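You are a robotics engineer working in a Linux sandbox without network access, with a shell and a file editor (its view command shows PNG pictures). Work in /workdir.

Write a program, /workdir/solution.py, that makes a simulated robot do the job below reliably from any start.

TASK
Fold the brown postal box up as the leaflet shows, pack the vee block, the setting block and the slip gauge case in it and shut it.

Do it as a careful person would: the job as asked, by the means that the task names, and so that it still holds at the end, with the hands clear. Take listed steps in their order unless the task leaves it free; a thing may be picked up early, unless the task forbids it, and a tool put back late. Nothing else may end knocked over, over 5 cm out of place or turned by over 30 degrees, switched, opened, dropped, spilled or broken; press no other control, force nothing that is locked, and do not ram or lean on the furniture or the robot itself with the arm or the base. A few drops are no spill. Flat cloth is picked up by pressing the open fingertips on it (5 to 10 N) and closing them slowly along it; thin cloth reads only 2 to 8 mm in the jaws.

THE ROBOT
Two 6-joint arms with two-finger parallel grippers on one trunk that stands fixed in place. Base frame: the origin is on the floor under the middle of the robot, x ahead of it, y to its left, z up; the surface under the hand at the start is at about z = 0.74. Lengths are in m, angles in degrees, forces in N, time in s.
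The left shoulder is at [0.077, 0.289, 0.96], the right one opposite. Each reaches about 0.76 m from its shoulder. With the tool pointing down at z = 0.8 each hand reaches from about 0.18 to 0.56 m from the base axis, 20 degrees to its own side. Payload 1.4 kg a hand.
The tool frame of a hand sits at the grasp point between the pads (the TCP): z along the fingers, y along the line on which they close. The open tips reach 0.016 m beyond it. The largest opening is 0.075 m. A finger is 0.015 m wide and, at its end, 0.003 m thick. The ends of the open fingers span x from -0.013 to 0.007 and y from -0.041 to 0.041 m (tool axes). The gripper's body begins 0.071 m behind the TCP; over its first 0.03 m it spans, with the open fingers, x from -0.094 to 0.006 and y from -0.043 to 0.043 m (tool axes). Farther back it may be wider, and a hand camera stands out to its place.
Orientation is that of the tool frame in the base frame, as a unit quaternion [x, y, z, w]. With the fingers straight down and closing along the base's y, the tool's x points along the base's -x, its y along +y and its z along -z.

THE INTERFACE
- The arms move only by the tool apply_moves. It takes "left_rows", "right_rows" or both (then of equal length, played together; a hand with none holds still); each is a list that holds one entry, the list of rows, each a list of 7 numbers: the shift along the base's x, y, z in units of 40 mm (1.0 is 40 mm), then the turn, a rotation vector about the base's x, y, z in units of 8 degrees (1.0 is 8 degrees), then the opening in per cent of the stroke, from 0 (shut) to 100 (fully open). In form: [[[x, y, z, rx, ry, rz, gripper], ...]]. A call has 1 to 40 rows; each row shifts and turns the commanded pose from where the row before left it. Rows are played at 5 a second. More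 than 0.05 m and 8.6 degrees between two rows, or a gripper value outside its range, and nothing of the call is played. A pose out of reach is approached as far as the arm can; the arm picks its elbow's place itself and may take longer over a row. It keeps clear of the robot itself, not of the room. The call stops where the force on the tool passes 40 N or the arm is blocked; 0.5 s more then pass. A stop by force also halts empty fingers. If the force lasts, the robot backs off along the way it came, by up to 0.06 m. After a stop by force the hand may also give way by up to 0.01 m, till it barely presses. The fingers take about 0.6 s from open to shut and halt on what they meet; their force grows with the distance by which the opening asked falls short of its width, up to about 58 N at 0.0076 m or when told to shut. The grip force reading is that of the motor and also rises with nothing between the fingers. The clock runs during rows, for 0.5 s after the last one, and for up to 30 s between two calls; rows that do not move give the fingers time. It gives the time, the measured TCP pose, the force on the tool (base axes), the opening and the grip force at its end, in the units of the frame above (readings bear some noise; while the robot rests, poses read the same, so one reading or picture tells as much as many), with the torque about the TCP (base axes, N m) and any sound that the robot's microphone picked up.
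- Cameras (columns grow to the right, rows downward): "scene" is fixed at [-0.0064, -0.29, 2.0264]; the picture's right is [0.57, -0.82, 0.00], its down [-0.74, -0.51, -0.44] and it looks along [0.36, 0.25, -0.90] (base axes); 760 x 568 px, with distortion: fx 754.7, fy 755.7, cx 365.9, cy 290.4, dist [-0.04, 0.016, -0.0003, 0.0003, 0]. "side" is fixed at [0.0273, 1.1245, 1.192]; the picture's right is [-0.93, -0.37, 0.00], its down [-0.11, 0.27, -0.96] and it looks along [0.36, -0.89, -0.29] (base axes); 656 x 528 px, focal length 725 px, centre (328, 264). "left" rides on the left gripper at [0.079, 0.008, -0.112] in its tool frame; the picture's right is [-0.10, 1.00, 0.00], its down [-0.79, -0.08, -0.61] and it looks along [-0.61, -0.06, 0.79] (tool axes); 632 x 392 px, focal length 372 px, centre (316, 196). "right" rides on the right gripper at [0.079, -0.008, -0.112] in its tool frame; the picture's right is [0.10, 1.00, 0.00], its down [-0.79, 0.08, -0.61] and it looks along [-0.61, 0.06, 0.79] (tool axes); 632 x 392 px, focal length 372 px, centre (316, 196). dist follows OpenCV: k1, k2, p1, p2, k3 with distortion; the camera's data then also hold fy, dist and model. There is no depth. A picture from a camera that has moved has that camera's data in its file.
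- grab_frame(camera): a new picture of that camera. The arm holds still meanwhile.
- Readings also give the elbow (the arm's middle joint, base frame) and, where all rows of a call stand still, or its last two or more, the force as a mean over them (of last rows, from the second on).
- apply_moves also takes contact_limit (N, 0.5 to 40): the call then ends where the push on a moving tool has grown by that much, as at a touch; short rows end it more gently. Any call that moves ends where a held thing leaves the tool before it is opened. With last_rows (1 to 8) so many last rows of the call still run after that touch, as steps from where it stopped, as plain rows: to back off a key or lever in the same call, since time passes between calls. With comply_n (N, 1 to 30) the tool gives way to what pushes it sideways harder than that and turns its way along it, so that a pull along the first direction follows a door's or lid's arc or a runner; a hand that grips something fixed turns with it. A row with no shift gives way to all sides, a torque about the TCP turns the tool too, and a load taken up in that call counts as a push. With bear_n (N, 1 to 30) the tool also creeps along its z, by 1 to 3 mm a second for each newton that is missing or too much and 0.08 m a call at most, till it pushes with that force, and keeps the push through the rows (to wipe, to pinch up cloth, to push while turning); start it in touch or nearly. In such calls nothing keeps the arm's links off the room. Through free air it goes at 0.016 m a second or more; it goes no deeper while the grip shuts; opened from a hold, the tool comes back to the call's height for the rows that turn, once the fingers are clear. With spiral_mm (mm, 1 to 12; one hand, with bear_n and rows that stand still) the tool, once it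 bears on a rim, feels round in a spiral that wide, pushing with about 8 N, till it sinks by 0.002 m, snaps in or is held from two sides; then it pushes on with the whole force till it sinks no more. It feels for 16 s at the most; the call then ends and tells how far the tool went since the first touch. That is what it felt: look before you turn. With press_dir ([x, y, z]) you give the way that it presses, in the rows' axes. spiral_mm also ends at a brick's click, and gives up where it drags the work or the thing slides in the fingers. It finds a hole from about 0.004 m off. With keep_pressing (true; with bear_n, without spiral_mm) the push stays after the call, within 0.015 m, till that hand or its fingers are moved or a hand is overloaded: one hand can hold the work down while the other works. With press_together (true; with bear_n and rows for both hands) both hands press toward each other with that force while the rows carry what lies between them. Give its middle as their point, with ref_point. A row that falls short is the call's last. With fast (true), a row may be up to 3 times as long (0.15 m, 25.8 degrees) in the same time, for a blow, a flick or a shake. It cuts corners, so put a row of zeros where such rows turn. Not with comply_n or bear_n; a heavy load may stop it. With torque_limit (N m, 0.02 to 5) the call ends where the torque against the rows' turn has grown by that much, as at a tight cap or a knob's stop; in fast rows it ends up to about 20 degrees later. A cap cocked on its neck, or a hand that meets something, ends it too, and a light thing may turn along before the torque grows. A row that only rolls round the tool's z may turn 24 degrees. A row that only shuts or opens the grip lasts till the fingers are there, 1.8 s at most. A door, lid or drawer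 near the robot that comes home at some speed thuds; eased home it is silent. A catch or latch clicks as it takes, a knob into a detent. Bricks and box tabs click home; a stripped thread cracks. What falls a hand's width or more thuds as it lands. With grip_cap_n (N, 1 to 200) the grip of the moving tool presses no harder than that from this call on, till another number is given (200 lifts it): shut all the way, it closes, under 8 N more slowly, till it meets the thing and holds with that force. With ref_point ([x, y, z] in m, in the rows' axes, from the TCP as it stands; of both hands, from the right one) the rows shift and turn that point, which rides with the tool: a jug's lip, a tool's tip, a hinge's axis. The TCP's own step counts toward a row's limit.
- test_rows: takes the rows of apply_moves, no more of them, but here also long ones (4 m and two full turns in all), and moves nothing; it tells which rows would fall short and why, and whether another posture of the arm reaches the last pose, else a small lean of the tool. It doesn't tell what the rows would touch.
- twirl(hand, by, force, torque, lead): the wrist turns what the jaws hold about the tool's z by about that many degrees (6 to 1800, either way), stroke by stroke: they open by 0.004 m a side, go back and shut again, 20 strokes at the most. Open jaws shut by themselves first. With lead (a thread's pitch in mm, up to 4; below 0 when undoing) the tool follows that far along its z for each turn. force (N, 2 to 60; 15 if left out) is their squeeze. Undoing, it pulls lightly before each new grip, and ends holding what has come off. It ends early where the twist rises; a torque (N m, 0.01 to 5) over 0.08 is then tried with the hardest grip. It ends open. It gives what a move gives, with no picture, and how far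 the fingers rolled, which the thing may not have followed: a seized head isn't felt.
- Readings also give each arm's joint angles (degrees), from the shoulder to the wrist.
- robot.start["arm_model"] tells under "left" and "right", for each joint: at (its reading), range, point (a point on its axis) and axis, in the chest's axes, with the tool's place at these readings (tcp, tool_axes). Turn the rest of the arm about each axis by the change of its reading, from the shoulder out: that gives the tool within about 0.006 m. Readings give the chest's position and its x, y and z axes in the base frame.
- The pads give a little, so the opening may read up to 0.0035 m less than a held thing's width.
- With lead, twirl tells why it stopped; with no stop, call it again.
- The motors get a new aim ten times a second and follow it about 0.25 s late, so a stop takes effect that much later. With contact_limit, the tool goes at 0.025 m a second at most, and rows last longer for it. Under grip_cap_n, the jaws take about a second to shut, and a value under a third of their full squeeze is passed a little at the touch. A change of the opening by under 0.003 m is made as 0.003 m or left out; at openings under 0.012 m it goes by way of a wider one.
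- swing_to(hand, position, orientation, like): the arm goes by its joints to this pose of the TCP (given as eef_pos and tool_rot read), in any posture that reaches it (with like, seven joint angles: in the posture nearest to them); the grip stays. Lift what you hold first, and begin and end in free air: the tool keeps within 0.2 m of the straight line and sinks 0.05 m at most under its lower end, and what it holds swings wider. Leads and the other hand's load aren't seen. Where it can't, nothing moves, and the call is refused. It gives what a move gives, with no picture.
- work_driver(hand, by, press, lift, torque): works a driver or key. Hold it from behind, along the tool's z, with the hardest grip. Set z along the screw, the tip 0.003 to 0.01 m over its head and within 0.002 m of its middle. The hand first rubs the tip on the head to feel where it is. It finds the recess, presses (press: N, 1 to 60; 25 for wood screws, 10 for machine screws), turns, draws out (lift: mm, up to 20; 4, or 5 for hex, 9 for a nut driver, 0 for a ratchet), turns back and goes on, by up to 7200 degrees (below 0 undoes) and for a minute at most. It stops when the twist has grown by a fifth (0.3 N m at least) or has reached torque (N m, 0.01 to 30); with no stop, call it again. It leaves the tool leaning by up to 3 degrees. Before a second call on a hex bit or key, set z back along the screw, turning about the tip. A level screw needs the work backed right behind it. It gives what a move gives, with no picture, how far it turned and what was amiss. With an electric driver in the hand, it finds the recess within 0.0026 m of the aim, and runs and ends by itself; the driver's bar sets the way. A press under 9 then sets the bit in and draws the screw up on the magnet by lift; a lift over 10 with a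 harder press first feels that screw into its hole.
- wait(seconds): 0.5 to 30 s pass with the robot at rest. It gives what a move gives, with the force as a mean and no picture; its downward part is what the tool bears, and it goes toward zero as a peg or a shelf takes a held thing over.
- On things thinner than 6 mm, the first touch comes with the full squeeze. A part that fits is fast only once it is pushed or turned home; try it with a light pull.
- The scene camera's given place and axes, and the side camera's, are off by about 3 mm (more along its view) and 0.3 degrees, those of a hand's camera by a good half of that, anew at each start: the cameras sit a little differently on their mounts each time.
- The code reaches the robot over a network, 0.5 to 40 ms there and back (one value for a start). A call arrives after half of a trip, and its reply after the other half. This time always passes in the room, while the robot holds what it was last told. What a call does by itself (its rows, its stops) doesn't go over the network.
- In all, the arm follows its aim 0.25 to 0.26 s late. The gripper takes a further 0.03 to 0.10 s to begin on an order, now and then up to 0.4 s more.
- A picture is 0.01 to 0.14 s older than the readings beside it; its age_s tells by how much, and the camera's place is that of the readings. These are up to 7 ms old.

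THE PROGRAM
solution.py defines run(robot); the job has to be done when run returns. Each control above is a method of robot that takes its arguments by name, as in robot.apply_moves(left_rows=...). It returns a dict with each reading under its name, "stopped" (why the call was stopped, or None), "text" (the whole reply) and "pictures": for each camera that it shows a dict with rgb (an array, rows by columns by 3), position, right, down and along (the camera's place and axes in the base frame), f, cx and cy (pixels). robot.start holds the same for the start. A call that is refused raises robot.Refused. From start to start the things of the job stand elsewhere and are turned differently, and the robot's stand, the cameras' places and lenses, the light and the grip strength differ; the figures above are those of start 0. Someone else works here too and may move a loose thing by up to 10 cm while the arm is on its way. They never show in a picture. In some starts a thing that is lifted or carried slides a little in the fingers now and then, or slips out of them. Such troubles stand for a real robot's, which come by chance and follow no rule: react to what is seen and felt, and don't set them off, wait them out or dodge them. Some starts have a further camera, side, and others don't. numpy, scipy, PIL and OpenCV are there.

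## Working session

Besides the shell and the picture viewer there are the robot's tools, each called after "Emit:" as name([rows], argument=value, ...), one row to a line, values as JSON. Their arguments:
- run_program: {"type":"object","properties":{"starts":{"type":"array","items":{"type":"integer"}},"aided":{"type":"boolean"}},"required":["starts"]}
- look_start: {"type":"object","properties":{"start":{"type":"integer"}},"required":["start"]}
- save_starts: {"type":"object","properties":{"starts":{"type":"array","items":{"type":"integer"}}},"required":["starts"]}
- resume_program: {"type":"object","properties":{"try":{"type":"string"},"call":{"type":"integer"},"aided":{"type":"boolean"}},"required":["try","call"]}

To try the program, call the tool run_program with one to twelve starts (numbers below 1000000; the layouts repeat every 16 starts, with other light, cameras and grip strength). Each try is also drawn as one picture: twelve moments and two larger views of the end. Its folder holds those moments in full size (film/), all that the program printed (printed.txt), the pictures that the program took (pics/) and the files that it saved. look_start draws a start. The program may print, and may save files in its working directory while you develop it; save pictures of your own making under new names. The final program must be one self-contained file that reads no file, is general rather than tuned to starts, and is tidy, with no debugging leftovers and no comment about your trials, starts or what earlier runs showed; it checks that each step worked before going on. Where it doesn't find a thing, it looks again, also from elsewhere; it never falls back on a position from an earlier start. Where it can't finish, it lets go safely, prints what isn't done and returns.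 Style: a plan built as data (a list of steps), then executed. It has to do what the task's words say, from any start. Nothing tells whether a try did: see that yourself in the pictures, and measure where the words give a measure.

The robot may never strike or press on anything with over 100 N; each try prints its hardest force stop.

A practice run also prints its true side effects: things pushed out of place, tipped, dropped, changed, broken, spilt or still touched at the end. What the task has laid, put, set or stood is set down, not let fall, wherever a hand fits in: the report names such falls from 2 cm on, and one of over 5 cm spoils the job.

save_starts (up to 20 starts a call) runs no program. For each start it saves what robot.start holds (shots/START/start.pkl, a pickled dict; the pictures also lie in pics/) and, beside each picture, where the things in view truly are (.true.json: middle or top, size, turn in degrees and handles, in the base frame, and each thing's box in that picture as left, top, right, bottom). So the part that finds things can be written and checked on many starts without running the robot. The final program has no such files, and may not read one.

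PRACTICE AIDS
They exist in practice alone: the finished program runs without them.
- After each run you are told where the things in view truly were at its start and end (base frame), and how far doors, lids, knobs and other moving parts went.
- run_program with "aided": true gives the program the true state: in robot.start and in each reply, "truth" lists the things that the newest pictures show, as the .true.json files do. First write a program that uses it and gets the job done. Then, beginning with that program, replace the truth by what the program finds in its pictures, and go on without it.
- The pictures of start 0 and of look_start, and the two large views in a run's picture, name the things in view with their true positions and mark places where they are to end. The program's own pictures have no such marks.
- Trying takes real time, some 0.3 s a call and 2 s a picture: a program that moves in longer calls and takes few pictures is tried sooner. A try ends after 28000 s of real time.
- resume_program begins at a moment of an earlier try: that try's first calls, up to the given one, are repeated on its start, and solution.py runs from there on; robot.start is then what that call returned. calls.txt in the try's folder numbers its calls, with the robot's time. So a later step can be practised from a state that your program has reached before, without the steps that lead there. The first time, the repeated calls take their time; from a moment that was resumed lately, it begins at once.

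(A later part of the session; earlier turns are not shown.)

```bash
cd /workdir; cat dev/moves.py
```

```text
from motion import *


def hand_axes(fingers, camera_side):
    z = unit(fingers)
    x = unit(np.array(camera_side, float) - z * (z @ camera_side))
    return np.c_[x, cross_matrix(z) @ x, z]


def pose(tip, R, opening, finger=0, **how):
    """A key from lengths in mm; with `finger` (+1 or -1 along the tool's y) the place is that finger's tip."""
    return Key((np.array(tip, float) - R[:, 1] * finger * opening / 2) / 1000, R, opening / 1000, **how)


def on_panel(name, angles, out, along=0.0, above=0.0):
    """A point (mm) given from the middle of a panel's crease, and the panel's axes: out, along, above."""
    middle, way = HINGES[name]
    R, t = panel_frame(name, angles)
    axes = R @ np.c_[cross_matrix(UP) @ way, way, UP]
    return (R @ middle + t) * 1000 + axes @ [out, along, above], axes


def pinch(name, angles, out, along, slant, camera, opening, above=0.0, roll=0.0, **how):
    """The fingers on both faces of a panel, pointing at its crease but for the slant."""
    tip, axes = on_panel(name, angles, out, along, above)
    c, s = math.cos(rad(slant)), math.sin(rad(slant))
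    R = about(axes[:, 1], roll) @ hand_axes(axes @ [-c, s, 0], axes @ [s, c, 0] * camera)
    return pose(tip, R, opening, **how)


def variants(way, **choices):
    return [way(**dict(zip(choices, values))) for values in product(*choices.values())]


def pins(spots, best=(0, 0), force=16, lean=16):
    """Press the blank onto the table with the shut fingers, near the line along which it will be pushed."""
    def way(spot, lean, yaw):
        down = pose((*spot, 3), spin(rad([*lean, 0])) @ Rz(yaw) @ DOWN, 0, push=-force * UP)
        return 0.2 * np.hypot(*lean) + 0.08 * math.dist(spot, best), [down.but(shift=(0, 0, 50)), down.but(shift=(0, 0, 4)), down]
    return variants(way, spot=spots, lean=list(product((-lean, 0, lean), repeat=2)), yaw=range(0, 360, 45))


def stops():
    """Stand the open fingers on the table before the front wall, so that the box can't slide forwards."""
    def way(place, lean, tilt, camera):
        down = pose((place, -81, 0), Rx(lean) @ Ry(tilt) @ hand_axes(-UP, camera), 40 * abs(camera[1]), push=-8 * UP)
        return 0.4 * lean + 0.3 * abs(tilt) + 0.1 * abs(place) + 3 * abs(camera[0]), [down.but(shift=(0, -10, 55)), down.but(shift=(0, -3, 4)), down.but(shift=(0, 3, -2)), down]
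    return variants(way, place=(-20, 0, 20), lean=(0, 10, 20, 30), tilt=(-12, 0, 12), camera=((0, 1, 0), (1, 0, 0), (-1, 0, 0)))


def moment(name):
    """The torque at which a crease gives."""
    return 0.0012 * math.dist(*PANELS[name][1])


def flicks(name, length, places, force, stages):
    """Push on the edge of a flat panel, towards its crease, and carry it up by friction through stages of
    (angles, distance from the crease, force)."""
    out, along = on_panel(name, {}, 0)[1].T[:2]

    def way(place, tilt, camera, lean):
        R = about(out, tilt) @ about(np.cross(UP, out), lean) @ hand_axes(-UP, camera * along)

        def at(angles, s, inward, down=-1.0, above=-1.5, **how):
            return pose(on_panel(name, angles, s, place, above)[0], R, 60, np.sign(R[:, 1] @ out), push=-inward * out - down * UP, **how)
        near, last = at({}, length + 8, 0, 2, pace=0.5), at(*stages[-1], pause=3, note='top')
        clear = at(*stages[-3][:2], 0, 0, -22)
        return 0.3 * abs(tilt) + 0.3 * lean + 0.05 * abs(place), [
            near.but(shift=45 * UP), near.but(shift=8 * UP, note='settle'), near, at({}, length, force, 3, pace=0.6, pause=2),
            at({}, length, 3, 9, pause=2), at({}, length, force, 3, note='feel'), at({}, length, force, 0),
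            *[at(*stage, pace=0.6) for stage in stages[:-1]], last, clear, clear.but(shift=35 * UP)]
    return variants(way, place=places, tilt=(-24, -12, 0, 12, 24), camera=(-1, 1), lean=(8, 16))


def lifts(ear):
    length, place = 49 if 'front' in ear else 47.2, -4 * np.sign(HINGES[ear][0][0] * HINGES[ear][1][0])
    return flicks(ear, length, [place], 5.5, [({ear: a}, length - inset, force) for a, inset, force in (
        (13, 0, 5.5), (26, 0, 5.5), (42, 1, 4), (60, 5, 2.5), (80, 11, 1.8), (112, 13, 1.4))])


def wall(front, top, inner):
    return {'front': front, 'top': top, 'inner': inner}


def raises():
    return flicks('inner', 35.6, (-12, 0, 12), 7, [(wall(front, bend, bend), out, force) for front, bend, out, force in (
        (8, 4, 35.6, 7), (18, 9, 35.6, 5.5), (35, 10, 35.6, 4.5), (52, 10, 33, 3.5), (72, 10, 28, 3.5), (90, 10, 22, 3.5))])


def ajar(angle):
    """The back and the lid when the lid has come up that far from flat."""
    back = min(0.58 * angle, 90)
    return {'back': back, 'lid': angle - back}


def hoists():
    return flicks('flap', 30.2, (-40, 0, 40), 4.5, [({'back': back, 'lid': lid}, out, force) for back, lid, out, force in (
        (2, 10, 30, 4.5), (8, 16, 30, 4), (16, 23, 29, 3), (26, 28, 26, 2), (36, 34, 20, 1.5), (50, 42, 15, 1.3), (70, 48, 12, 1.3))])


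def hauls(ear, angles):
    """Stand a side up by its lifted ear, and turn the ear back so that it won't prop the side."""
    side = PANELS[ear][0]
    outward = np.sign(HINGES[ear][0][0] * HINGES[ear][1][0])
    first, (hinge, axis) = angles[side], HINGES[side]

    def way(start, end, camera, bend):
        def at(a, e, slant, torque=0.0, g=0, above=0, **how):
            key = pinch(ear, {ear: e, side: a}, 24, 5 * outward, -slant * outward, camera, g, above, **how)
            swing = np.cross(axis, key.tip - hinge)
            return key._replace(tip=key.tip + 0.008 * key.R[:, 2], push=torque * swing / (swing @ swing))
        wide, last = at(first, bend, start, 0, 50, -10), at(65, -5, end, 0, 36, pause=1)
        return 0.08 * abs(start - 30) + 0.08 * abs(end - 60) + 0.1 * abs(bend - 65), [
            wide.but(back=45), wide, at(first, bend, start, 0, 24, pace=0.4), at(first, bend, start, pause=2, note='grip'),
            at(first + 30, bend - 5, (2 * start + end) / 3, 0.16), at(first / 2 + 60, bend - 20, (start + 2 * end) / 3, 0.16, note='60'),
            at(88, 10, end, 0.12), at(105, -50, end, 0.12, pause=2, note='swung'), at(65, -5, end), last, last.but(back=45)]
    return variants(way, start=(-10, 10, 30), end=(60, 75, 90, 105), camera=(-1, 1), bend=(60, 75))


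def lifted(angles, by):
    """The creases when the lid has been pushed up by so many degrees."""
    back = min(angles['back'] + 0.58 * by, 90)
    return {**angles, 'back': back, 'lid': angles['back'] + angles['lid'] + by - back}


def lid_grasps(upper):
    """Slants and camera sides that keep the fingers' broad side off the lid."""
    if not upper:
        return list(product((-30, -15, 0, 15, 30), (-1, 1)))
    return [(-upper * slant, upper) for slant in (30, 45, 60, 75, 90)] + [(-upper * slant, -upper) for slant in (25, 40, 55)]


def rolls(name, angles):
    """Pinch a wing or the flap of the raised lid and roll it in."""
    now, upper = angles['back'] + angles['lid'], np.sign(HINGES[name][1][1])

    def way(along, grasp, early, lifts, top):
        at = lambda by, a, g=0, **how: pinch(name, {**lifted(angles, by), name: a}, 17, along, *grasp, g, squeeze=45, **how)
        (first, last), start, rest = lifts, angles[name] + early, 0.5 * top
        grip = at(first, start, pause=2, note='grip')

        def behind(by, gap, opening, **how):
            tip, axes = on_panel(name, lifted(angles, by), 17, along, -gap - early / 5)
            return pose(tip, grip.R, opening, -np.sign(grip.R[:, 1] @ axes[:, 2]), **how)
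        wide, free = behind(0, 15, 60), at(max(last, 20 - now) if last < 0 else 0.6 * last, rest, 30, pause=1)._replace(R=at(last, rest).R)
        return 0.1 * early + 0.2 * (140 - top) + 0.05 * abs(first - 15), [
            wide.but(back=45), wide, behind(first, 2, 40, note='led'), behind(first, 2, 16, pace=0.3), grip,
            *[at(*both) for both in np.linspace((first, start), (last, top), 5)[1:-1]],
            at(last, top, pause=3, note='top'), at(last, (top + rest) / 2), at(last, rest), at(last, rest, 20), free, free.but(back=45)]
    if name == 'flap':
        return variants(way, along=(-30, 0, 30), grasp=lid_grasps(upper), early=(20, 35),
                        lifts=[(6, 8 - now), (6, 25 - now)], top=(110, 125, 140))
    return variants(way, along=[38 * upper], grasp=lid_grasps(upper), early=(15, 30, 45), lifts=[(by, by) for by in (8, 20, 35)], top=(120, 140))


def squeezes(name, angles):
    """Take a rolled wing or flap and the lid between the jaws and squeeze them flat together."""
    now, upper = angles['back'] + angles['lid'], np.sign(HINGES[name][1][1])

    def way(along, grasp, lifts):
        slant, camera = grasp
        c, s = math.cos(rad(slant)), math.sin(rad(slant))

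        def at(by, a, opening, gap=2.0, turn=None, **how):
            axes = on_panel(name, {**lifted(angles, by if turn is None else turn), name: (180 + a) / 2}, 0)[1]
            R = hand_axes(axes @ [c, s, 0], axes @ [-s, c, 0] * camera)
            tip = on_panel(name, {**lifted(angles, by), name: 180}, 27 - 5 * abs(s), along, gap)[0]
            return pose(tip, R, opening, np.sign(R[:, 1] @ axes[:, 2]), squeeze=30, **how)
        (first, last), start = lifts, angles[name] + 15
        wide, free = at(0, start, 75, 16, first), at(last, 125, 70, 10, pause=1)
        press = [at(last, 150, 16, pace=0.5, note='150'), at(last, 172, 0, -2, pause=8, note='top')]
        return 0.1 * abs(abs(slant) - 70 * abs(upper)) + 0.05 * abs(first - 15), [
            wide.but(back=45), wide, at(first, start, 75, note='led'), at(first, start, 46, pace=0.4, note='46'),
            at((first + last) / 2, 120, 30, pace=0.5, note='120'), *press, at(last, 140, 45, pace=0.5, note='open'), *press,
            at(last, 140, 45, pace=0.5), free, free.but(back=45)]
    if name == 'flap':
        return variants(way, along=(-30, 0, 30), grasp=lid_grasps(upper), lifts=[(by, by - 20) for by in (30, 45, 60)])
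    return variants(way, along=[34 * upper], grasp=lid_grasps(upper), lifts=[(by, by) for by in (8, 20, 35)])


def presses(spot, force, lean=15):
    """Press straight down on a place with the shut fingers."""
    def way(lean, yaw):
        down = pose(spot, spin(rad([*lean, 0])) @ Rz(yaw) @ DOWN, 0, push=-force * UP, pause=2, note='top')
        return 0.3 * np.hypot(*lean), [down.but(shift=45 * UP), down.but(shift=6 * UP, note='settle'), down.but(), down, down.but(), down.but(shift=45 * UP)]
    return variants(way, lean=list(product((-lean, 0, lean), repeat=2)), yaw=(90, 270))


def crimps(ear, angles):
    """Sweep an ear round with one finger while the other keeps outside the side, then squeeze the two flat together."""
    hinge, axes = on_panel(ear, {PANELS[ear][0]: 90}, 0)
    out, inward = axes[:, 0], axes[:, 2]
    now = rad(angles[ear])

    def way(lean, tilt):
        R = about(out, lean) @ about(np.cross(UP, out), tilt) @ hand_axes(-UP, -out)

        def at(beyond, within, opening, push=(0, 0), **how):
            return pose(hinge - 5 * UP + beyond * out + within * inward, R, opening, np.sign(R[:, 1] @ inward),
                        push=push[0] * out + push[1] * inward, squeeze=8, **how)
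        first = at(36, min(47 * math.sin(now) - 22, 0), 14)
        last = at(20, 20, 34, pause=1)
        return 0.3 * abs(lean) + 0.2 * abs(tilt), [
            first.but(back=50), first, at(36, 0, 14, (0, 1)), at(28, 16, 30, (-1, 1), note='a'), at(8, 26, 42, (-1.5, 0), note='b'),
            at(-18, 22, 36, (-1.5, -1), pace=0.7, note='c'), at(-24, 12, 18, (-1, 0), pace=0.4), at(-24, 5, 0, (-1, 0), pause=4, note='top'),
            at(-24, 18, 30, pace=0.5), at(0, 24, 38), last, last.but(back=50)]
    return variants(way, lean=(-12, 0, 12), tilt=(-30, -15, 0, 15, 30))


def twists(ear, angles, top, upright):
    """Pinch an ear from above and turn it on its crease, with its side held at `upright` degrees."""
    side = PANELS[ear][0]
    outward, sense = np.sign(HINGES[ear][0][0] * HINGES[ear][1][0]), np.sign(top - angles[ear])

    def way(slant, camera, early):
        at = lambda a, g=0, s=upright, **how: pinch(ear, {side: s, ear: a}, 29, 5 * outward, -slant * outward, camera, g, **how)
        start, rest = angles[ear] + sense * early, 0.6 * top - 7 * sense
        grip = at(start, s=(angles[side] + 2 * 90) / 3, pause=2, note='grip')
        wide = grip.but(56)._replace(tip=at(angles[ear], s=angles[side]).tip)
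        last = at(rest, 26, 89, pause=1)
        return 0.15 * abs(slant - 85) + 0.1 * early, [
            wide.but(back=45), wide, grip.but(16, pace=0.3), grip, *[at(a, push=-4 * UP) for a in np.linspace(start, top, 6)[1:-1]],
            at(top, push=-4 * UP, pause=3, note='top'), at((top + rest) / 2), at(rest, s=90), last, last.but(back=45)]
    return variants(way, slant=range(45, 121, 15), camera=(-1, 1), early=(15, 30, 45))


def tucks(angles):
    """Stand the front up, roll the inner wall down over the ears, drawing it outwards meanwhile, and squeeze it home."""
    def way(tilt, camera, leaning):
        def at(front, top, inner, lean, inward, down, above=-2, **how):
            tip = on_panel('inner', wall(front, top, inner), 27, 0, above)[0]
            R = Rx(lean * leaning) @ Ry(tilt) @ hand_axes(-UP, (camera, 0, 0))
            opening = 50 if inner < 30 else tip[1] + 73 + (80 - inner) / 4
            return pose(tip, R, opening, np.sign(R[1, 1]), push=np.array([0, inward, -down]), pace=0.5, **how)
        first = at(angles['front'], angles['top'], angles['inner'], 1, 0, 0, above=-18)
        home = pose((0, -68.2, 14), Ry(tilt) @ hand_axes(-UP, (camera, 0, 0)), 0, push=-6 * UP, squeeze=50)
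        return 0.3 * abs(tilt) + 0.2 * (16 - leaning), [
            first.but(back=40), first, at(70, 12, 8, 1, 2, 0), at(90, 18, 10, 1, 2.5, 1), at(90, 45, 12, 1, 1.5, 4),
            at(88, 65, 14, 1, 0, 7), at(85, 80, 18, 0.8, -2.5, 9), at(85, 90, 30, 0.5, -4, 9, note='e'),
            at(87, 92, 50, 0.2, -4, 7, note='f'), at(90, 90, 70, 0, -2, 6, note='g'),
            home.but(14, pace=0.25, note='h'), home.but(14, back=12, pace=0.5, note='up'), home.but(0, back=12, pause=3, squeeze=12, note='shut'),
            home.but(0, back=12, push=-12 * UP, squeeze=12, pace=0.5, note='12'), home.but(0, back=6, push=-18 * UP, squeeze=12, pace=0.5, note='18'),
            home.but(0, push=-24 * UP, squeeze=12, pace=0.5, note='24'), home.but(12, push=-8 * UP, squeeze=12, note='ease'), home.but(30, pause=1), home.but(30, back=55)]
    return variants(way, tilt=(-24, -12, 0, 12, 24), camera=(-1, 1), leaning=(8, 16))


def frame_at(x, y, yaw):
    return Rz(deg(yaw)), np.array([x, y, TABLE_Z])


def slides(angles, now, goal, walls=('side-', 'side+')):
    """Slide the box from one (x, y, yaw) to another by a standing wall."""
    R, t = frame_at(*now)
    frames = [(R.T @ a, R.T @ (b - t)) for a, b in (frame_at(*z) for z in np.linspace(now, goal, 5)[1:])]

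    def way(name, along, slant, camera, steep):
        at = lambda g, **how: pinch(name, {**angles, name: angles[name] + steep}, 18, along, slant, camera, g, **how)
        last = at(30, pause=1).within(frames[-1])
        return 0.1 * abs(slant) + 0.1 * steep, [at(30).but(back=45), at(30), at(0, pause=2, note='grip'),
                                                *[at(0).within(f) for f in frames], at(0, pause=1).within(frames[-1]), last, last.but(back=45)]
    return variants(way, name=walls, along=(-35, 0, 35), slant=range(-45, 46, 15), camera=(-1, 1), steep=(0, 15, 30))


def rakes(name, angles, anchor, places):
    """Press one finger on the card inside a standing panel, close the other over the panel, and press it flat."""
    parent = PANELS[name][0]
    out, along = on_panel(name, {}, 0)[1].T[:2]
    raised = [{key: s * angles[key] for key in ('back', 'lid')} for s in ((1, 0.6, 0.3) if parent == 'lid' else (0,))]

    def way(place, tilt, camera):
        def at(lean, opening, down, state={}, above=1.5, **how):
            R = about(out, tilt) @ about(np.cross(UP, out), -lean) @ hand_axes(-UP, camera * along)
            tip = on_panel(name, state, -anchor, place, 1.5)[0] + (above - 1.5) * UP
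            return pose(tip, R, opening, -np.sign(R[:, 1] @ out), push=-down * UP, **how)
        first, free = at(18, 75, 0, raised[0], 10), at(18, 70, 0, above=8, pause=1)
        stroke = [at(30, 45, 22, pace=0.3), at(30, 28, 22, pace=0.2), at(26, anchor - 19, 20, pace=0.3),
                  at(6, anchor - 20, 16, above=4, pause=6, note='top'), at(26, anchor - 19, 18), at(24, 60, 16, pace=0.4, note='open')]
        return 0.3 * abs(tilt) + 0.05 * abs(place), [
            first.but(shift=40 * UP), *[at(18, 75, 0, state, 6) for state in raised], at(18, 75, 0, above=6, note='settle'),
            at(18, 75, 0, above=0), at(18, 75, 18), *stroke, free,
            *[at(18, 70, 0, state, 8) for state in raised[::-1]], first.but(shift=40 * UP)]
    return variants(way, place=places, tilt=(-24, -12, 0, 12, 24), camera=(-1, 1))


def carries_to(frame, size, weight, slots):
    """Take a thing that lies at `frame` (in the box's frame) and set it down at one of the (u, v, height, turn)."""
    def way(turn, camera, lean, slot, flip):
        width = size[turn == 0]
        R = Ry(camera * lean) @ hand_axes(-UP, (camera, 0, 0))
        low = pose((8 * R[0, 2], 0, 4 + 6 * abs(R[0, 2])), R, 0)
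        start, end = (frame[0] @ Rz(turn), frame[1]), (Rz(slot[3] + turn + flip), np.array(slot[:3]) / 1000)
        high = low.but(0, shift=52 * UP, push=weight * UP, note='trim')
        wide, swing = min(width + 26, 75), unspin(end[0] @ start[0].T)
        gate = end[1] + unit(start[1] - end[1]) * min(0.16, 0.8 * np.linalg.norm(start[1] - end[1]))
        if gate[1] > 0.07:
            gate = np.array([math.copysign(0.16, gate[0]), 0.07, 0])
        take = [low.but(75, shift=60 * UP), low.but(wide, shift=28 * UP, note='settle'), low.but(wide), low.but(0, pause=4, note='grip'), high]
        put = [high, low.but(0, push=-2 * UP, pace=0.5, pause=1), low.but(width + 8, pause=3),
               low.but(width + 8, shift=60 * UP)]
        between = [high._replace(note=note).within((spin(s * swing) @ start[0], start[1] + s * (gate - start[1])))
                   for s, note in ((0.33, ''), (0.66, ''), (1, 'trim'))]
        return 0.15 * abs(lean - 5) + 4 * (width > 50), [*[key.within(start) for key in take], *between, *[key.within(end) for key in put]]
    return variants(way, turn=[0, 90][:1 + (size[0] < 65)], camera=(-1, 1), lean=range(-20, 46, 5), slot=slots, flip=(0, 180))


def draws(place, height, shift, force):
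    """Press on top of a thing with the shut fingers and draw it along the table."""
    pull = unit([*shift, 0]) * 0.6 * force - force * UP

    def way(heading, lean, roll):
        R = Rz(heading) @ Ry(lean) @ Rz(roll) @ DOWN
        on, there = pose((*place, height + 1), R, 0), (*shift, 0)
        return 0.1 * lean, [
            on.but(shift=40 * UP), on.but(shift=8 * UP, note='settle'), on.but(shift=-2 * UP), on.but(push=-force * UP), on.but(push=pull),
            on.but(shift=there, push=pull, pace=0.7, pause=2, note='drawn'), on.but(shift=there, push=-force * UP), on.but(shift=there),
            on.but(shift=there + 40 * UP)]
    return variants(way, heading=range(0, 360, 20), lean=(0, 20, 40, 55, 68), roll=range(0, 360, 90))


def shuts(angles):
    """Stand the lid up, stroke forwards low along it so that the back wall leads, draw the flap in, and press the lid home."""
    def way(camera, tilt, leaning, place):
        def at(spot, lean, push=(0, 0), opening=0, **how):
            R = Rx(-lean) @ Ry(tilt) @ hand_axes(-UP, (camera, 0, 0))
            return pose((place, *spot[-2:]), R, opening, np.sign(R[1, 1]), push=np.array([0.0, *push]), squeeze=10, **how)

        def behind(back, lid, out, share=1.0, gap=4, **how):
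            return at(on_panel('lid', {'back': back, 'lid': lid}, out, 0, -gap)[0], share * leaning, **how)

        def hook(state, gap, **how):
            key = behind(state['back'], state['lid'], 135, 0.8, 1.5, **how)
            return key._replace(tip=key.tip + 0.024 * key.R[:, 2] + [0, gap / 1000, 0])
        first, now = hook(angles, 22), angles['back'] + angles['lid']
        return 0.3 * abs(tilt) + 0.2 * (40 - leaning) + 0.05 * abs(place), [
            first.but(back=40), first, *[hook(lifted(angles, by), 0, push=(-1, 0)) for by in np.linspace(0, 80 - now, 4)],
            behind(42, 48, 105), behind(42, 50, 56, note='low'), *[behind(*stage, pace=0.6, note='s') for stage in (
                (58, 48, 58), (75, 50, 64), (90, 54, 74, 0.8), (90, 66, 88, 0.6), (90, 75, 98, 0.5))],
            at((-24, 69), 22, (0, -1), 72), at((-24, 69), -16, (0, -1), 72, note='before'), at((-24, 66), -20, (0, -1), 47, pace=0.3, note='47'),
            at((-25, 62), -23, (1, -4), 35, pace=0.3, pause=1, note='drawn'), at((-25, 57), -16, (1, -3), 34, note='in'), at((-25, 54), 12, (0, -2), 45, note='level'), at((-25, 41), 10, (0, -3), 45, pace=0.5, note='down'),
            at((-25, 41), 10, (-2, -10), 45, note='10'), at((-25, 41), 10, (-2, -20), 45, pause=2, note='top'), at((-25, 41), 10, opening=45, note='ease'),
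            at((-25, 60), 10, opening=45, note='60'), at((0, 160), 10, opening=45)]
    return variants(way, camera=(-1, 1), tilt=(-24, -12, 0, 12, 24), leaning=(30, 40), place=(-30, 0, 30))


def gazes(target, distance, roll):
    """Point a hand's camera at a place (base frame), with the hand rolled about that far."""
    def way(pitch, yaw, extra):
        R = Rz(yaw) @ Ry(-pitch) @ Rz(roll + extra) @ DOWN
        tip = target - R @ (np.array([-0.35, 0, 0.93]) * distance + [0.079, 0, -0.112 - TIP])
        return 0.1 * (abs(pitch - 10) + abs(extra)), [Key(tip, R, STROKE)]
    return variants(way, pitch=range(-10, 61, 10), yaw=range(-45, 46, 15), extra=(-20, 0, 20))
```

```bash
cd /workdir; cat dev/xp.py; cat solution.py; cat dev/mock.py dev/feas.py dev/replay.py util.py; ls runs | tail -70 | tr '\n' ' '
```

```text
"""helpers for aided experiments"""
from moves import *
import pickle
np.set_printoptions(precision=1,suppress=True,linewidth=200)
TN={'left side':'side-','right side':'side+','left back ear':'back ear-','right back ear':'back ear+','left front ear':'front ear-','right front ear':'front ear+','back wall':'back','front wall':'front','lid':'lid','lid flap':'flap','wall top':'top','inner wall':'inner','left lid wing':'wing-','right lid wing':'wing+'}
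SH={'side-':'s-','side+':'s+','front ear-':'fe-','front ear+':'fe+','back ear-':'be-','back ear+':'be+','front':'fr','top':'tp','inner':'in','back':'bk','lid':'lid','flap':'fl','wing-':'w-','wing+':'w+'}
def tangles(T): return {TN[t['name'][17:]]:t['now'] for t in T if t['name'][17:] in TN}
def tbox(T):
    b=[t for t in T if t['name']=='brown postal box']
    return b[0] if b else None
def ints(a): return '('+','.join('%.0f'%x for x in a)+')'
def overlay(W,v):
    W.aim(v); pts,px,n,sw,free,idx=W.edges(v); im=v.rgb[...,::-1].copy()
    for (x,y),f in zip(px,free): cv2.circle(im,(int(round(x)),int(round(y))),1,(255,0,0) if f else (0,0,255),-1)
    return im
SEEN=set()
class X(Body):
    n=0; mock=False
    def take(s,reply):
        Body.take(s,reply)
        pass
        for l in reply.get('text','').split('\n'):
            k=''.join(c for c in l if not c.isdigit())
            if l.strip() and not l.startswith(('left joints','right joints','stops so','left_','right_','t:','chest','truth')): print('TEXT',l[:300])
    def boot(s):
        b=tbox(s.robot.start['truth']); W=s.world
        W.reset(W.at['box'],[*b['centre'][:2],rad(b['yaw'])],[.001,.001,rad(.5)])
        for h in HANDS: W.fit_mount(View(h,s.robot.start['pictures'][h],s.arms[h].q,STROKE))
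    def save(s):
        s.take(s.robot.wait(seconds=.5))
        pickle.dump((s.world.x,s.world.P,{h:(a.chain,a.goal,a.command,a.lag,a.grip) for h,a in s.arms.items()},s.casts,{h:a.key for h,a in s.arms.items()}),open('state_%.1f.pk'%s.reply['t'],'wb')); print('saved at t',s.reply['t'])
    def restore(s,f):
        x,P,A,s.casts,*K=pickle.load(open(f,'rb'))
        if len(x)!=len(s.world.x):
            s.world.x,s.world.P=pickle.load(open('/workdir/dev/cal15.pk','rb')); s.world.reset(slice(0,17),x[:17],np.sqrt(np.diag(P))[:17]); K=[]
        else: s.world.x,s.world.P=x,P
        for h,a in s.arms.items(): a.chain,a.goal,a.command,a.lag,a.grip=A[h]; s.world.chains[h]=a.chain; a.key=K[0][h] if K else None
    def look(s,c,fit=False,tag=''):
        v=s.view(c); s.n+=1
        pickle.dump(dict(name=c,pic=dict(rgb=v.rgb,position=v.given[1],right=v.given[0][:,0],down=v.given[0][:,1],along=v.given[0][:,2],f=v.f[0],fy=v.f[1],cx=v.c[0],cy=v.c[1],dist=v.dist),q=v.q,opening=v.opening,truth=s.truth,x=s.world.x.copy(),P=s.world.P.copy(),qs={h:(a.q,a.opening) for h,a in s.arms.items()},goals={h:a.goal for h,a in s.arms.items()},tag=tag),open(f'v{s.n:02d}.pk','wb'))
        if fit: s.world.fit(v)
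        cv2.imwrite(f'o{s.n:02d}{c}{tag}.png',overlay(s.world,v) if fit else v.rgb[...,::-1])
        return v
    shown={}
    def st(s,tag,*hs):
        T=s.reply.get('truth') or []; b=tbox(T); Rb,tb=s.world.box()
        bb='' if b is None else 'box%s%+.0f t%s'%(ints(Rb.T@(np.array(b['centre'])-tb)*1000-[0,0,1]),b['yaw']-deg(s.world.x[2]),b['tilt'])
        A=tangles(T); ch=[k for k in SH if k in A and abs(A[k]-s.shown.get(k,0))>1.5]; s.shown.update({k:A[k] for k in ch})
        print(tag,*[f"{h[0]} d{ints(Rb.T@(s.measured(h).tip-s.wanted(h).tip)*1000)} F{ints(Rb.T@s.arms[h].push())} g{s.arms[h].opening*1000:.0f}" for h in hs],bb,' '.join(f'{SH[k]}={A[k]:.0f}' for k in ch))
    def sync(s,**guess):
        """take box pose and angles from truth"""
        W=s.world; W.expect(**{k:(a,.5) for k,a in guess.items()})
        if s.mock: return
        T=s.reply.get('truth') or []; b=tbox(T)
        if b: W.reset(W.at['box'],[*b['centre'][:2],rad(b['yaw'])],[.001,.001,rad(.5)])
        W.expect(**{k:(a,.5) for k,a in tangles(T).items()})
    def run(s,h,keys,cap=None,travel=True,looks=()):
        F=s.world.box(); keys=[k.within(F) for k in keys]
        if travel:
            s.travel(h,keys[0]); keys=keys[1:]
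            if not s.mock: s.peek(h)
        part=[]; off=np.zeros(3)
        for i,k in enumerate(keys):
            k=k._replace(tip=k.tip+off); part.append(k)
            if k.note or i==len(keys)-1:
                s.follow({h:part},grip_cap_n=cap or k.squeeze); part=[]
                if k.note=='settle': s.settle(h)
                elif k.note=='trim':
                    for _ in range(3):
                        miss=k.tip-off-s.measured(h).tip
                        if np.linalg.norm(miss)<.003 or s.mock: break
                        off=off+.8*miss; k=k._replace(tip=k.tip+.8*miss); s.follow({h:[k._replace(pause=1)]})
                elif k.note: s.st(' '+k.note,h)
                if k.note=='feel': w=unit(k.push*[1,1,0]); off=off+w*np.clip((s.measured(h).tip-k.tip)@w,-.008,.008)*(not s.mock)
                if k.note=='sync': s.sync(); off=s.world.box()[1]-F[1]
                if k.note in looks: s.look(h); s.look('scene')
    def peek(s,h):
        a=s.measured(h).tip; s.look(h,True); d=s.world.box()[0].T@(s.measured(h).tip-a)*1000
        if abs(d).max()>2.5: print('   corr',ints(d))
    def park(s,h):
        if np.linalg.norm(s.wanted(h).tip-s.home(h).tip)>.05: s.travel(h,s.home(h))
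    def do(s,tag,options,pin=None,hands=HANDS,angles=None,guess={},touch=NAMES,**k):
        c=s.choose(options,pin,hands,angles=angles,touch=touch); h=c.hand
        print('best',tag,h,'merit %.0f'%c.merit,c.why); assert c.merit>0; o=other(h)
        if pin: s.park(h); s.run(o,c.hold); s.st(' pinned',o); s.sync()
        else: s.park(o)
        s.run(h,c.keys,**k)
        if pin: s.park(h); s.run(o,c.hold[-2::-1],travel=False)
        s.st(' done'); s.sync(**guess); return h
def resume(robot,f,n=15):
    S=pickle.load(open(f'/workdir/shots/{n}/start.pkl','rb'))
    for k in ('arm_model','chest position'): robot.start.setdefault(k,S[k])
    b=X(robot); b.restore('/workdir/runs/'+f)
    if type(robot).__name__=='Mock':
        b.mock=True; robot.state['text']=''; robot.pose={h:a.command for h,a in b.arms.items()}; b.take(robot.rep())
    b.view('scene'); return b
def slide(b,x,y,yaw,**k):
    g=np.array([x,y,rad(yaw)]); b.do('slide',slides(b.world.angles(),b.world.x[:3].copy(),g,**k))
    if b.mock: b.world.x[:3]=g
    print('box at',b.world.x[:2]*1000,round(deg(b.world.x[2])))
def drag(b,h,du,dv,f=5):
    def way(yaw):
        k=lambda u,v,z,p=(0,0,0),**kw: pose((u,v,z),Rz(yaw)@DOWN,50,push=np.array(p,float),**kw); w=unit([du,dv,0])*f*.5-f*UP
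        return 0,[k(0,0,50),k(0,0,7),k(0,0,3,-f*UP),k(0,0,3,w),k(du,dv,3,w,pause=2,note='dragged'),k(du,dv,3,-f*UP),k(du,dv,50)]
    b.do('drag',variants(way,yaw=range(0,360,45)),hands=(h,))
    if b.mock: b.world.x[:2]+=(b.world.box()[0]@[du,dv,0])[:2]/1000
BASE=(np.eye(3),np.zeros(3))
def calibrate(b):
    b.look('scene',True)
    for h in HANDS:
        b.park(other(h))
        for roll in (-50,50,0):
            Rb,tb=b.world.box(); inv=(Rb.T,-Rb.T@tb)
            c=b.choose([(w,[k[0].within(inv)]) for w,k in gazes(tb,.3,roll)],hands=(h,))
            b.travel(h,c.keys[0].within((Rb,tb))); b.peek(h)
def liftpins(n):
    su,sv=np.sign(HINGES[n][0][:2]); return pins(list(product(su*np.array((30,60,100)),-sv*np.array((20,55,95)))),(su*97,-sv*50),force=20,lean=20)
def haulpins(n):
    su,sv=np.sign(HINGES[n][0][:2]); return pins(list(product(-su*np.array((0,40)),sv*np.array((-50,0,50)))),(-su*40,sv*60),force=22,lean=24)
GR={'slip gauge case':((72,44,22),1.5,[(0,38,3,0)]),'setting block':((60,40,20),3,[(-32,-21,3,0),(-26,-18,3,0)]),'vee block':((40,45,25),2.5,[(40,-21,3,0),(40,-21,3,90)])}
def item(b,n):
    b.view('scene'); t=[t for t in b.truth if t['name']==n][0]; Rb,tb=b.world.box(); R,p=frame_at(*t['centre'][:2],rad(t['yaw'])); print(n,t['centre'],t['yaw']); return Rb.T@R,Rb.T@(p-tb)
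import sys; sys.path[:0]=['/workdir/dev','/workdir']
from xp import *
def run(robot):
    b=resume(robot,'055_start15/state_720.9.pk'); A=b.world.angles; b.st('start')
    for n in ('wing-','wing+'):
        b.do('rake',rakes(n,A(),38,(0,)),guess={n:90},angles=ajar(0))
    for n in ('vee block','slip gauge case','setting block'):
        for i in range(1 if b.mock else 4):
            b.park('right'); F=item(b,n); Rb,tb=b.world.box()
            if np.linalg.norm(F[1])<.08: break
            o=carries_to(F,*GR[n])
            if b.choose(o,touch=()).merit>103: b.do('pack',o,touch=())
            else: b.do('draw',draws(F[1][:2]*1000,GR[n][0][2],(Rb.T@(np.array([.52,-.2,.74])-tb)-F[1])[:2]*1000,10))
    b.save()
    b.do('shut',shuts(A()),looks=('top',),angles=ajar(0)); b.save()
    for i in range(2): b.take(robot.wait(seconds=30)); b.look('scene'); print({k:v for k,v in tangles(b.truth).items() if k in ('lid','back','flap')})
"""kinematic dry run: python3 dev/mock.py START"""
import sys,os; sys.path[:0]=['/workdir','/workdir/dev']
from util import start,truth
from core import *
import vision,motion,runpy
motion.LAG=motion.LAG*1e-3
vision.World.fit=lambda s,v,*a,**k:(200,200)
class Mock:
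    class Refused(Exception): pass
    def __init__(s,n):
        s.start=start(n); s.T=list(truth(n).values()); s.start['truth']=s.T; s.state=dict(s.start); s.t=0;s.calls=0
        s.ch={h:Chain(s.start['arm_model'][h],np.array([0,0,.96])) for h in HANDS}
        s.pose={h:s.ch[h].forward(s.ch[h].q0)[:2] for h in HANDS}
    def rep(s):
        s.calls+=1
        for h in HANDS:
            q,_=s.ch[h].inverse(*s.pose[h]); j=np.zeros(7); j[s.ch[h].used]=deg(q)
            s.state[h+'_joint angles']=list(j); s.state[h+'_eef_pos']=list(s.pose[h][0])
        s.state['t']=s.t
        return dict(s.state)
    def apply_moves(s,left_rows=None,right_rows=None,**k):
        s.cap=k.get('grip_cap_n',getattr(s,'cap',None))
        for h,rows in (('left',left_rows),('right',right_rows)):
            for r in (rows[0] if rows else []):
                p,R=s.pose[h]; s.pose[h]=(p+np.array(r[:3])*.04,spin(rad(np.array(r[3:6])*8))@R); s.state[h+'_gripper_width']=r[6]*.00075 if r[6]>0 or not s.cap else .06
        s.t+=.5+.2*len((left_rows or right_rows)[0])
        return s.rep()
    def swing_to(s,hand,position,orientation,like=None):
        s.pose[hand]=(np.array(position),Rotation.from_quat(orientation).as_matrix()); s.t+=3; return s.rep()
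    def wait(s,seconds): s.t+=seconds; return s.rep()
    def grab_frame(s,camera): return dict(pictures=s.start['pictures'],truth=s.T)
if __name__=='__main__':
    os.makedirs('/tmp/mock',exist_ok=True); os.chdir('/tmp/mock'); m=Mock(int(sys.argv[1]))
    import io,contextlib
    buf=io.StringIO()
    try:
        with contextlib.redirect_stdout(buf): runpy.run_path("/workdir/solution.py")["run"](m)
        print('\n'.join(l for l in buf.getvalue().split('\n') if l.startswith('best'))); print('mock ok',m.t,m.calls)
    except Exception:
        import traceback; print('\n'.join(l for l in buf.getvalue().split('\n') if l.startswith('best'))); print(traceback.format_exc()[-600:])
"""feasibility tables: feas(dict name->(options,pins,angles))"""
import sys,os; os.environ['OPENBLAS_NUM_THREADS']='1'; sys.path[:0]=['/workdir','/workdir/dev']
from mock import Mock
from xp import *
from multiprocessing import get_context
G={}
def one(z):
    return [G['b'].choose(o,p,frame=frame_at(z[0],z[1],rad(z[2])),angles=a) for o,p,a in G['M'].values()]
def feas(M,places=((.37,.05),(.40,.05),(.43,.05)),yaws=range(-130,200,20)):
    G.update(b=X(Mock(9)),M=M); Z=[(x,y,w) for w in yaws for x,y in places]
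    with get_context('fork').Pool(2) as p: R=p.map(one,Z)
    print(places,list(M))
    for i,w in enumerate(yaws):
        print('%4d'%w,' | '.join(' '.join('..' if c.merit<=0 else c.hand[0]+str(int(np.clip((c.merit-96)/2,0,9))) for c in r) for r in R[i*len(places):(i+1)*len(places)]))
import sys; sys.path[:0]=['/workdir','/workdir/dev']
from xp import *
from util import start
import glob
def load(f):
    d=pickle.load(open(f,'rb')); d['f']=f; d['view']=View(d['name'],d['pic'],d['q'],d['opening']); return d
def world(n):
    S=start(n); W=World({h:Chain(S['arm_model'][h],np.array(S['chest position'])) for h in HANDS})
    for h in HANDS: W.fit_mount(View(h,S['pictures'][h],Arm(h,S).q,STROKE))
    return W
import json, pickle, numpy as np, cv2
def project(cam,P):
    P=np.asarray(P,float); d=P-np.asarray(cam['position'])
    x=d@np.asarray(cam['right']); y=d@np.asarray(cam['down']); z=d@np.asarray(cam['along'])
    x=x/z; y=y/z
    if 'dist' in cam and cam['dist'] is not None:
        k1,k2,p1,p2,k3=cam['dist']; r2=x*x+y*y; k=1+k1*r2+k2*r2*r2+k3*r2**3
        x,y=x*k+2*p1*x*y+p2*(r2+2*x*x), y*k+p1*(r2+2*y*y)+2*p2*x*y
    return np.stack([cam['f']*x+cam['cx'],cam.get('fy',cam['f'])*y+cam['cy']],-1)
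def truth(s):
    T={}
    for c in ['scene','left','right','side']:
        for t in json.load(open(f'/workdir/shots/{s}/pics/000_{c}.true.json'))['things']:
            T[t['name']]=t
    return T
def start(s): return pickle.load(open(f'/workdir/shots/{s}/start.pkl','rb'))
def rect(cam,c,yaw,ur,vr,res,z):
    a=np.radians(yaw); u=np.arange(ur[0],ur[1],res); v=np.arange(vr[1],vr[0],-res)
    U,V=np.meshgrid(u,v)
    P=np.stack([c[0]+U*np.cos(a)-V*np.sin(a),c[1]+U*np.sin(a)+V*np.cos(a),U*0+z],-1)
    p=project(cam,P).astype(np.float32)
    return cv2.remap(cam['rgb'],p[...,0],p[...,1],cv2.INTER_CUBIC)
002_start7 003_start7 004_start13 004_start14 005_start11 006_start7 007_start12 008_start12 009_start12 010_start12 011_start12 012_start12 013_start12 014_start15 015_start15 016_start15 017_start15 018_start15 019_start15 020_start15 021_start15 022_start15 023_start15 024_start15 025_start15 026_start15 027_start15 028_start15 029_start15 030_start15 031_start15 032_start15 033_start15 034_start15 035_start15 036_start15 037_start15 038_start15 039_start15 040_start15 041_start15 042_start15 043_start15 044_start15 045_start15 046_start15 047_start15 048_start14 048_start4 048_start7 049_start15 050_start15 051_start15 052_start15 053_start15 054_start15 055_start15 056_start15 057_start15 058_start15 059_start15 060_start15 061_start15 062_start15 063_start15 064_start15 
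```

```bash
cd /workdir; cat dev/maps.py; python3 dev/maps.py; ls -la v/; cat runs/064_start15/printed.txt | head -80; ls runs/064_start15
```

```text
import sys; sys.path[:0]=['/workdir','/workdir/dev']
from util import *; from motion import *
ims=[]; res=.003
ys=np.arange(.65,-.5,-res); xs=np.arange(1.0,0,-res); Y,Xx=np.meshgrid(ys,xs)
px=lambda p:(int((.65-p[1])/res),int((1-p[0])/res))
for s in range(16):
    S=start(s); v=View('scene',S['pictures']['scene']); T=truth(s)
    m=v.project(np.stack([Xx,Y,Xx*0+.74],-1)).astype(np.float32)
    im=(255*(cv2.remap(v.rgb,m[...,0],m[...,1],cv2.INTER_LINEAR)/255.)**.65).astype(np.uint8)[...,::-1].copy()
    b=T['brown postal box']; R=Rz(b['yaw'])
    for n in NAMES: cv2.polylines(im,[np.array([px(R@p+b['centre']) for p in on_blank(PANELS[n][2])])],True,(0,255,255),1)
    for y in (.3,-.3): cv2.circle(im,px((.06,y)),int(.49/res),(255,0,0),1)
    cv2.putText(im,f"{s} yaw {b['yaw']:.0f}",(4,16),0,.6,(0,0,255),2); ims.append(im)
cv2.imwrite('v/a.png',np.vstack([np.hstack(ims[i:i+4]) for i in range(0,16,4)]))
total 13460
drwxr-xr-x 2 agent agent    4096 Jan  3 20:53 .
drwxr-xr-x 9 agent agent    4096 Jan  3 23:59 ..
-rw-r--r-- 1 agent agent 2855471 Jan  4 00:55 a.png
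-rw-r--r-- 1 agent agent 1246690 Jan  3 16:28 leaf.png
-rw-r--r-- 1 agent agent 2455692 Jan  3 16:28 sc0.png
-rw-r--r-- 1 agent agent 2391747 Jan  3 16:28 sc1.png
-rw-r--r-- 1 agent agent 2392971 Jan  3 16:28 sc2.png
-rw-r--r-- 1 agent agent 2417799 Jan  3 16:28 sc3.png
start box(0,0,0)+0 t0 s-=91 s+=91 be-=88 be+=86 tp=89 in=90 bk=10 lid=19 fl=71 w-=76 w+=62
best rake left merit 113 joints
 top l d(-2,1,-3) F(-1,1,-14) g19 box(-0,11,46)-0 t28 w-=172
 open l d(1,2,-1) F(-1,0,-15) g59 box(-0,11,46)-0 t28 w-=95
 done box(-1,1,0)-1 t0 
best rake left merit 116 box
 top l d(1,3,-5) F(-2,0,-14) g18 box(0,11,46)-1 t28 w+=172
 open l d(-2,2,-3) F(-1,0,-16) g59 box(0,11,46)-1 t28 w+=93
 done box(-4,5,0)-6 t0 
vee block [0.608, -0.138, 0.752] -61.0
best pack right merit 113 joints
 grip r d(-0,-0,-4) F(-1,-0,1) g0 box(0,0,0)+0 t0 fr=89
 done box(3,-0,0)+0 t0 
vee block [0.571, -0.231, 0.752] -61.0
best pack right merit 114 box
 grip r d(-1,-1,-4) F(-1,0,1) g40 box(0,0,0)+0 t0 
 done box(0,0,0)+0 t0 
vee block [0.437, 0.019, 0.755] -100.0
slip gauge case [0.664, -0.053, 0.751] 60.0
best draw right merit 112 joints
 drawn r d(-7,-7,-4) F(-2,-2,-12) g0 box(0,0,0)+0 t0 
 done box(0,0,0)+0 t0 
slip gauge case [0.517, -0.201, 0.751] 59.0
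best pack right merit 114 joints
 grip r d(-3,-1,-4) F(-1,-0,2) g44 box(-0,-0,0)-0 t0 
 done box(-0,-0,0)-0 t0 
slip gauge case [0.405, 0.088, 0.754] -10.0
setting block [0.703, -0.279, 0.75] 60.0
best draw right merit 112 joints
 drawn r d(-10,1,-3) F(-3,0,-12) g0 box(0,0,0)+0 t0 
 done box(0,0,0)+0 t0 
setting block [0.529, -0.208, 0.75] 56.0
best pack right merit 116 joints
 grip r d(-2,1,-3) F(-1,-0,1) g40 box(0,-0,0)-0 t0 
 done box(0,-0,0)-0 t0 
setting block [0.365, 0.034, 0.753] -10.0
saved at t 914.8
best shut left merit 111 joints
 low l d(-2,4,-1) F(1,-1,-1) g0 box(0,-1,0)-0 t0 bk=39 lid=50
 s l d(1,5,-0) F(0,-2,-1) g0 box(0,-1,0)-0 t0 bk=50 lid=54
 s l d(0,6,-1) F(0,-2,-1) g0 box(0,-1,0)-0 t0 be+=88 bk=64 lid=59
 s l d(0,3,3) F(0,-1,-2) g0 box(0,-1,0)-0 t0 bk=83
 s l d(-0,4,1) F(0,-1,-1) g0 box(0,-1,0)-0 t0 be-=90 be+=90 bk=91 lid=62
 s l d(-1,5,1) F(0,-1,-1) g0 box(0,-1,0)-0 t0 lid=72
 before l d(0,-0,-2) F(-0,1,-0) g72 box(0,-1,0)-0 t0 lid=75
 47 l d(-1,3,2) F(-0,-0,-2) g52 box(0,-1,0)-0 t0 bk=87 fl=84
 drawn l d(-2,1,-8) F(-0,1,-1) g36 box(0,-1,0)-0 t0 lid=87 fl=105
 in l d(-1,2,-2) F(-0,1,-2) g33 box(0,-1,0)-0 t0 fl=108
 level l d(-3,8,-3) F(0,-1,-2) g46 box(0,-1,0)-0 t0 fl=89
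 down l d(-4,6,-4) F(-0,-0,-2) g46 box(0,-1,0)-0 t0 lid=96 fl=83
 10 l d(-6,5,-5) F(-1,-2,-9) g46 box(0,-1,0)-0 t0 
 top l d(-7,8,-6) F(-1,-1,-18) g46 box(0,-1,0)-0 t0 
 ease l d(-1,3,1) F(0,-0,-1) g46 box(0,-1,0)-0 t0 
 60 l d(2,1,3) F(-0,0,-1) g46 box(0,-1,0)-0 t0 
 done box(0,-1,0)-0 t0 
saved at t 950.3
{'lid': 95.9, 'flap': 83.4, 'back': 86.9}
{'lid': 95.9, 'flap': 83.4, 'back': 86.9}
calls.txt
film
film.png
o01left.png
o02left.png
o03right.png
o04right.png
o05right.png
o06right.png
o07right.png
o08right.png
o09left.png
o10left.png
o11scene.png
o12scene.png
o13scene.png
pics
printed.txt
solution.py
state_914.8.pk
state_950.3.pk
v01.pk
v02.pk
v03.pk
v04.pk
v05.pk
v06.pk
v07.pk
v08.pk
v09.pk
v10.pk
v11.pk
v12.pk
v13.pk
```

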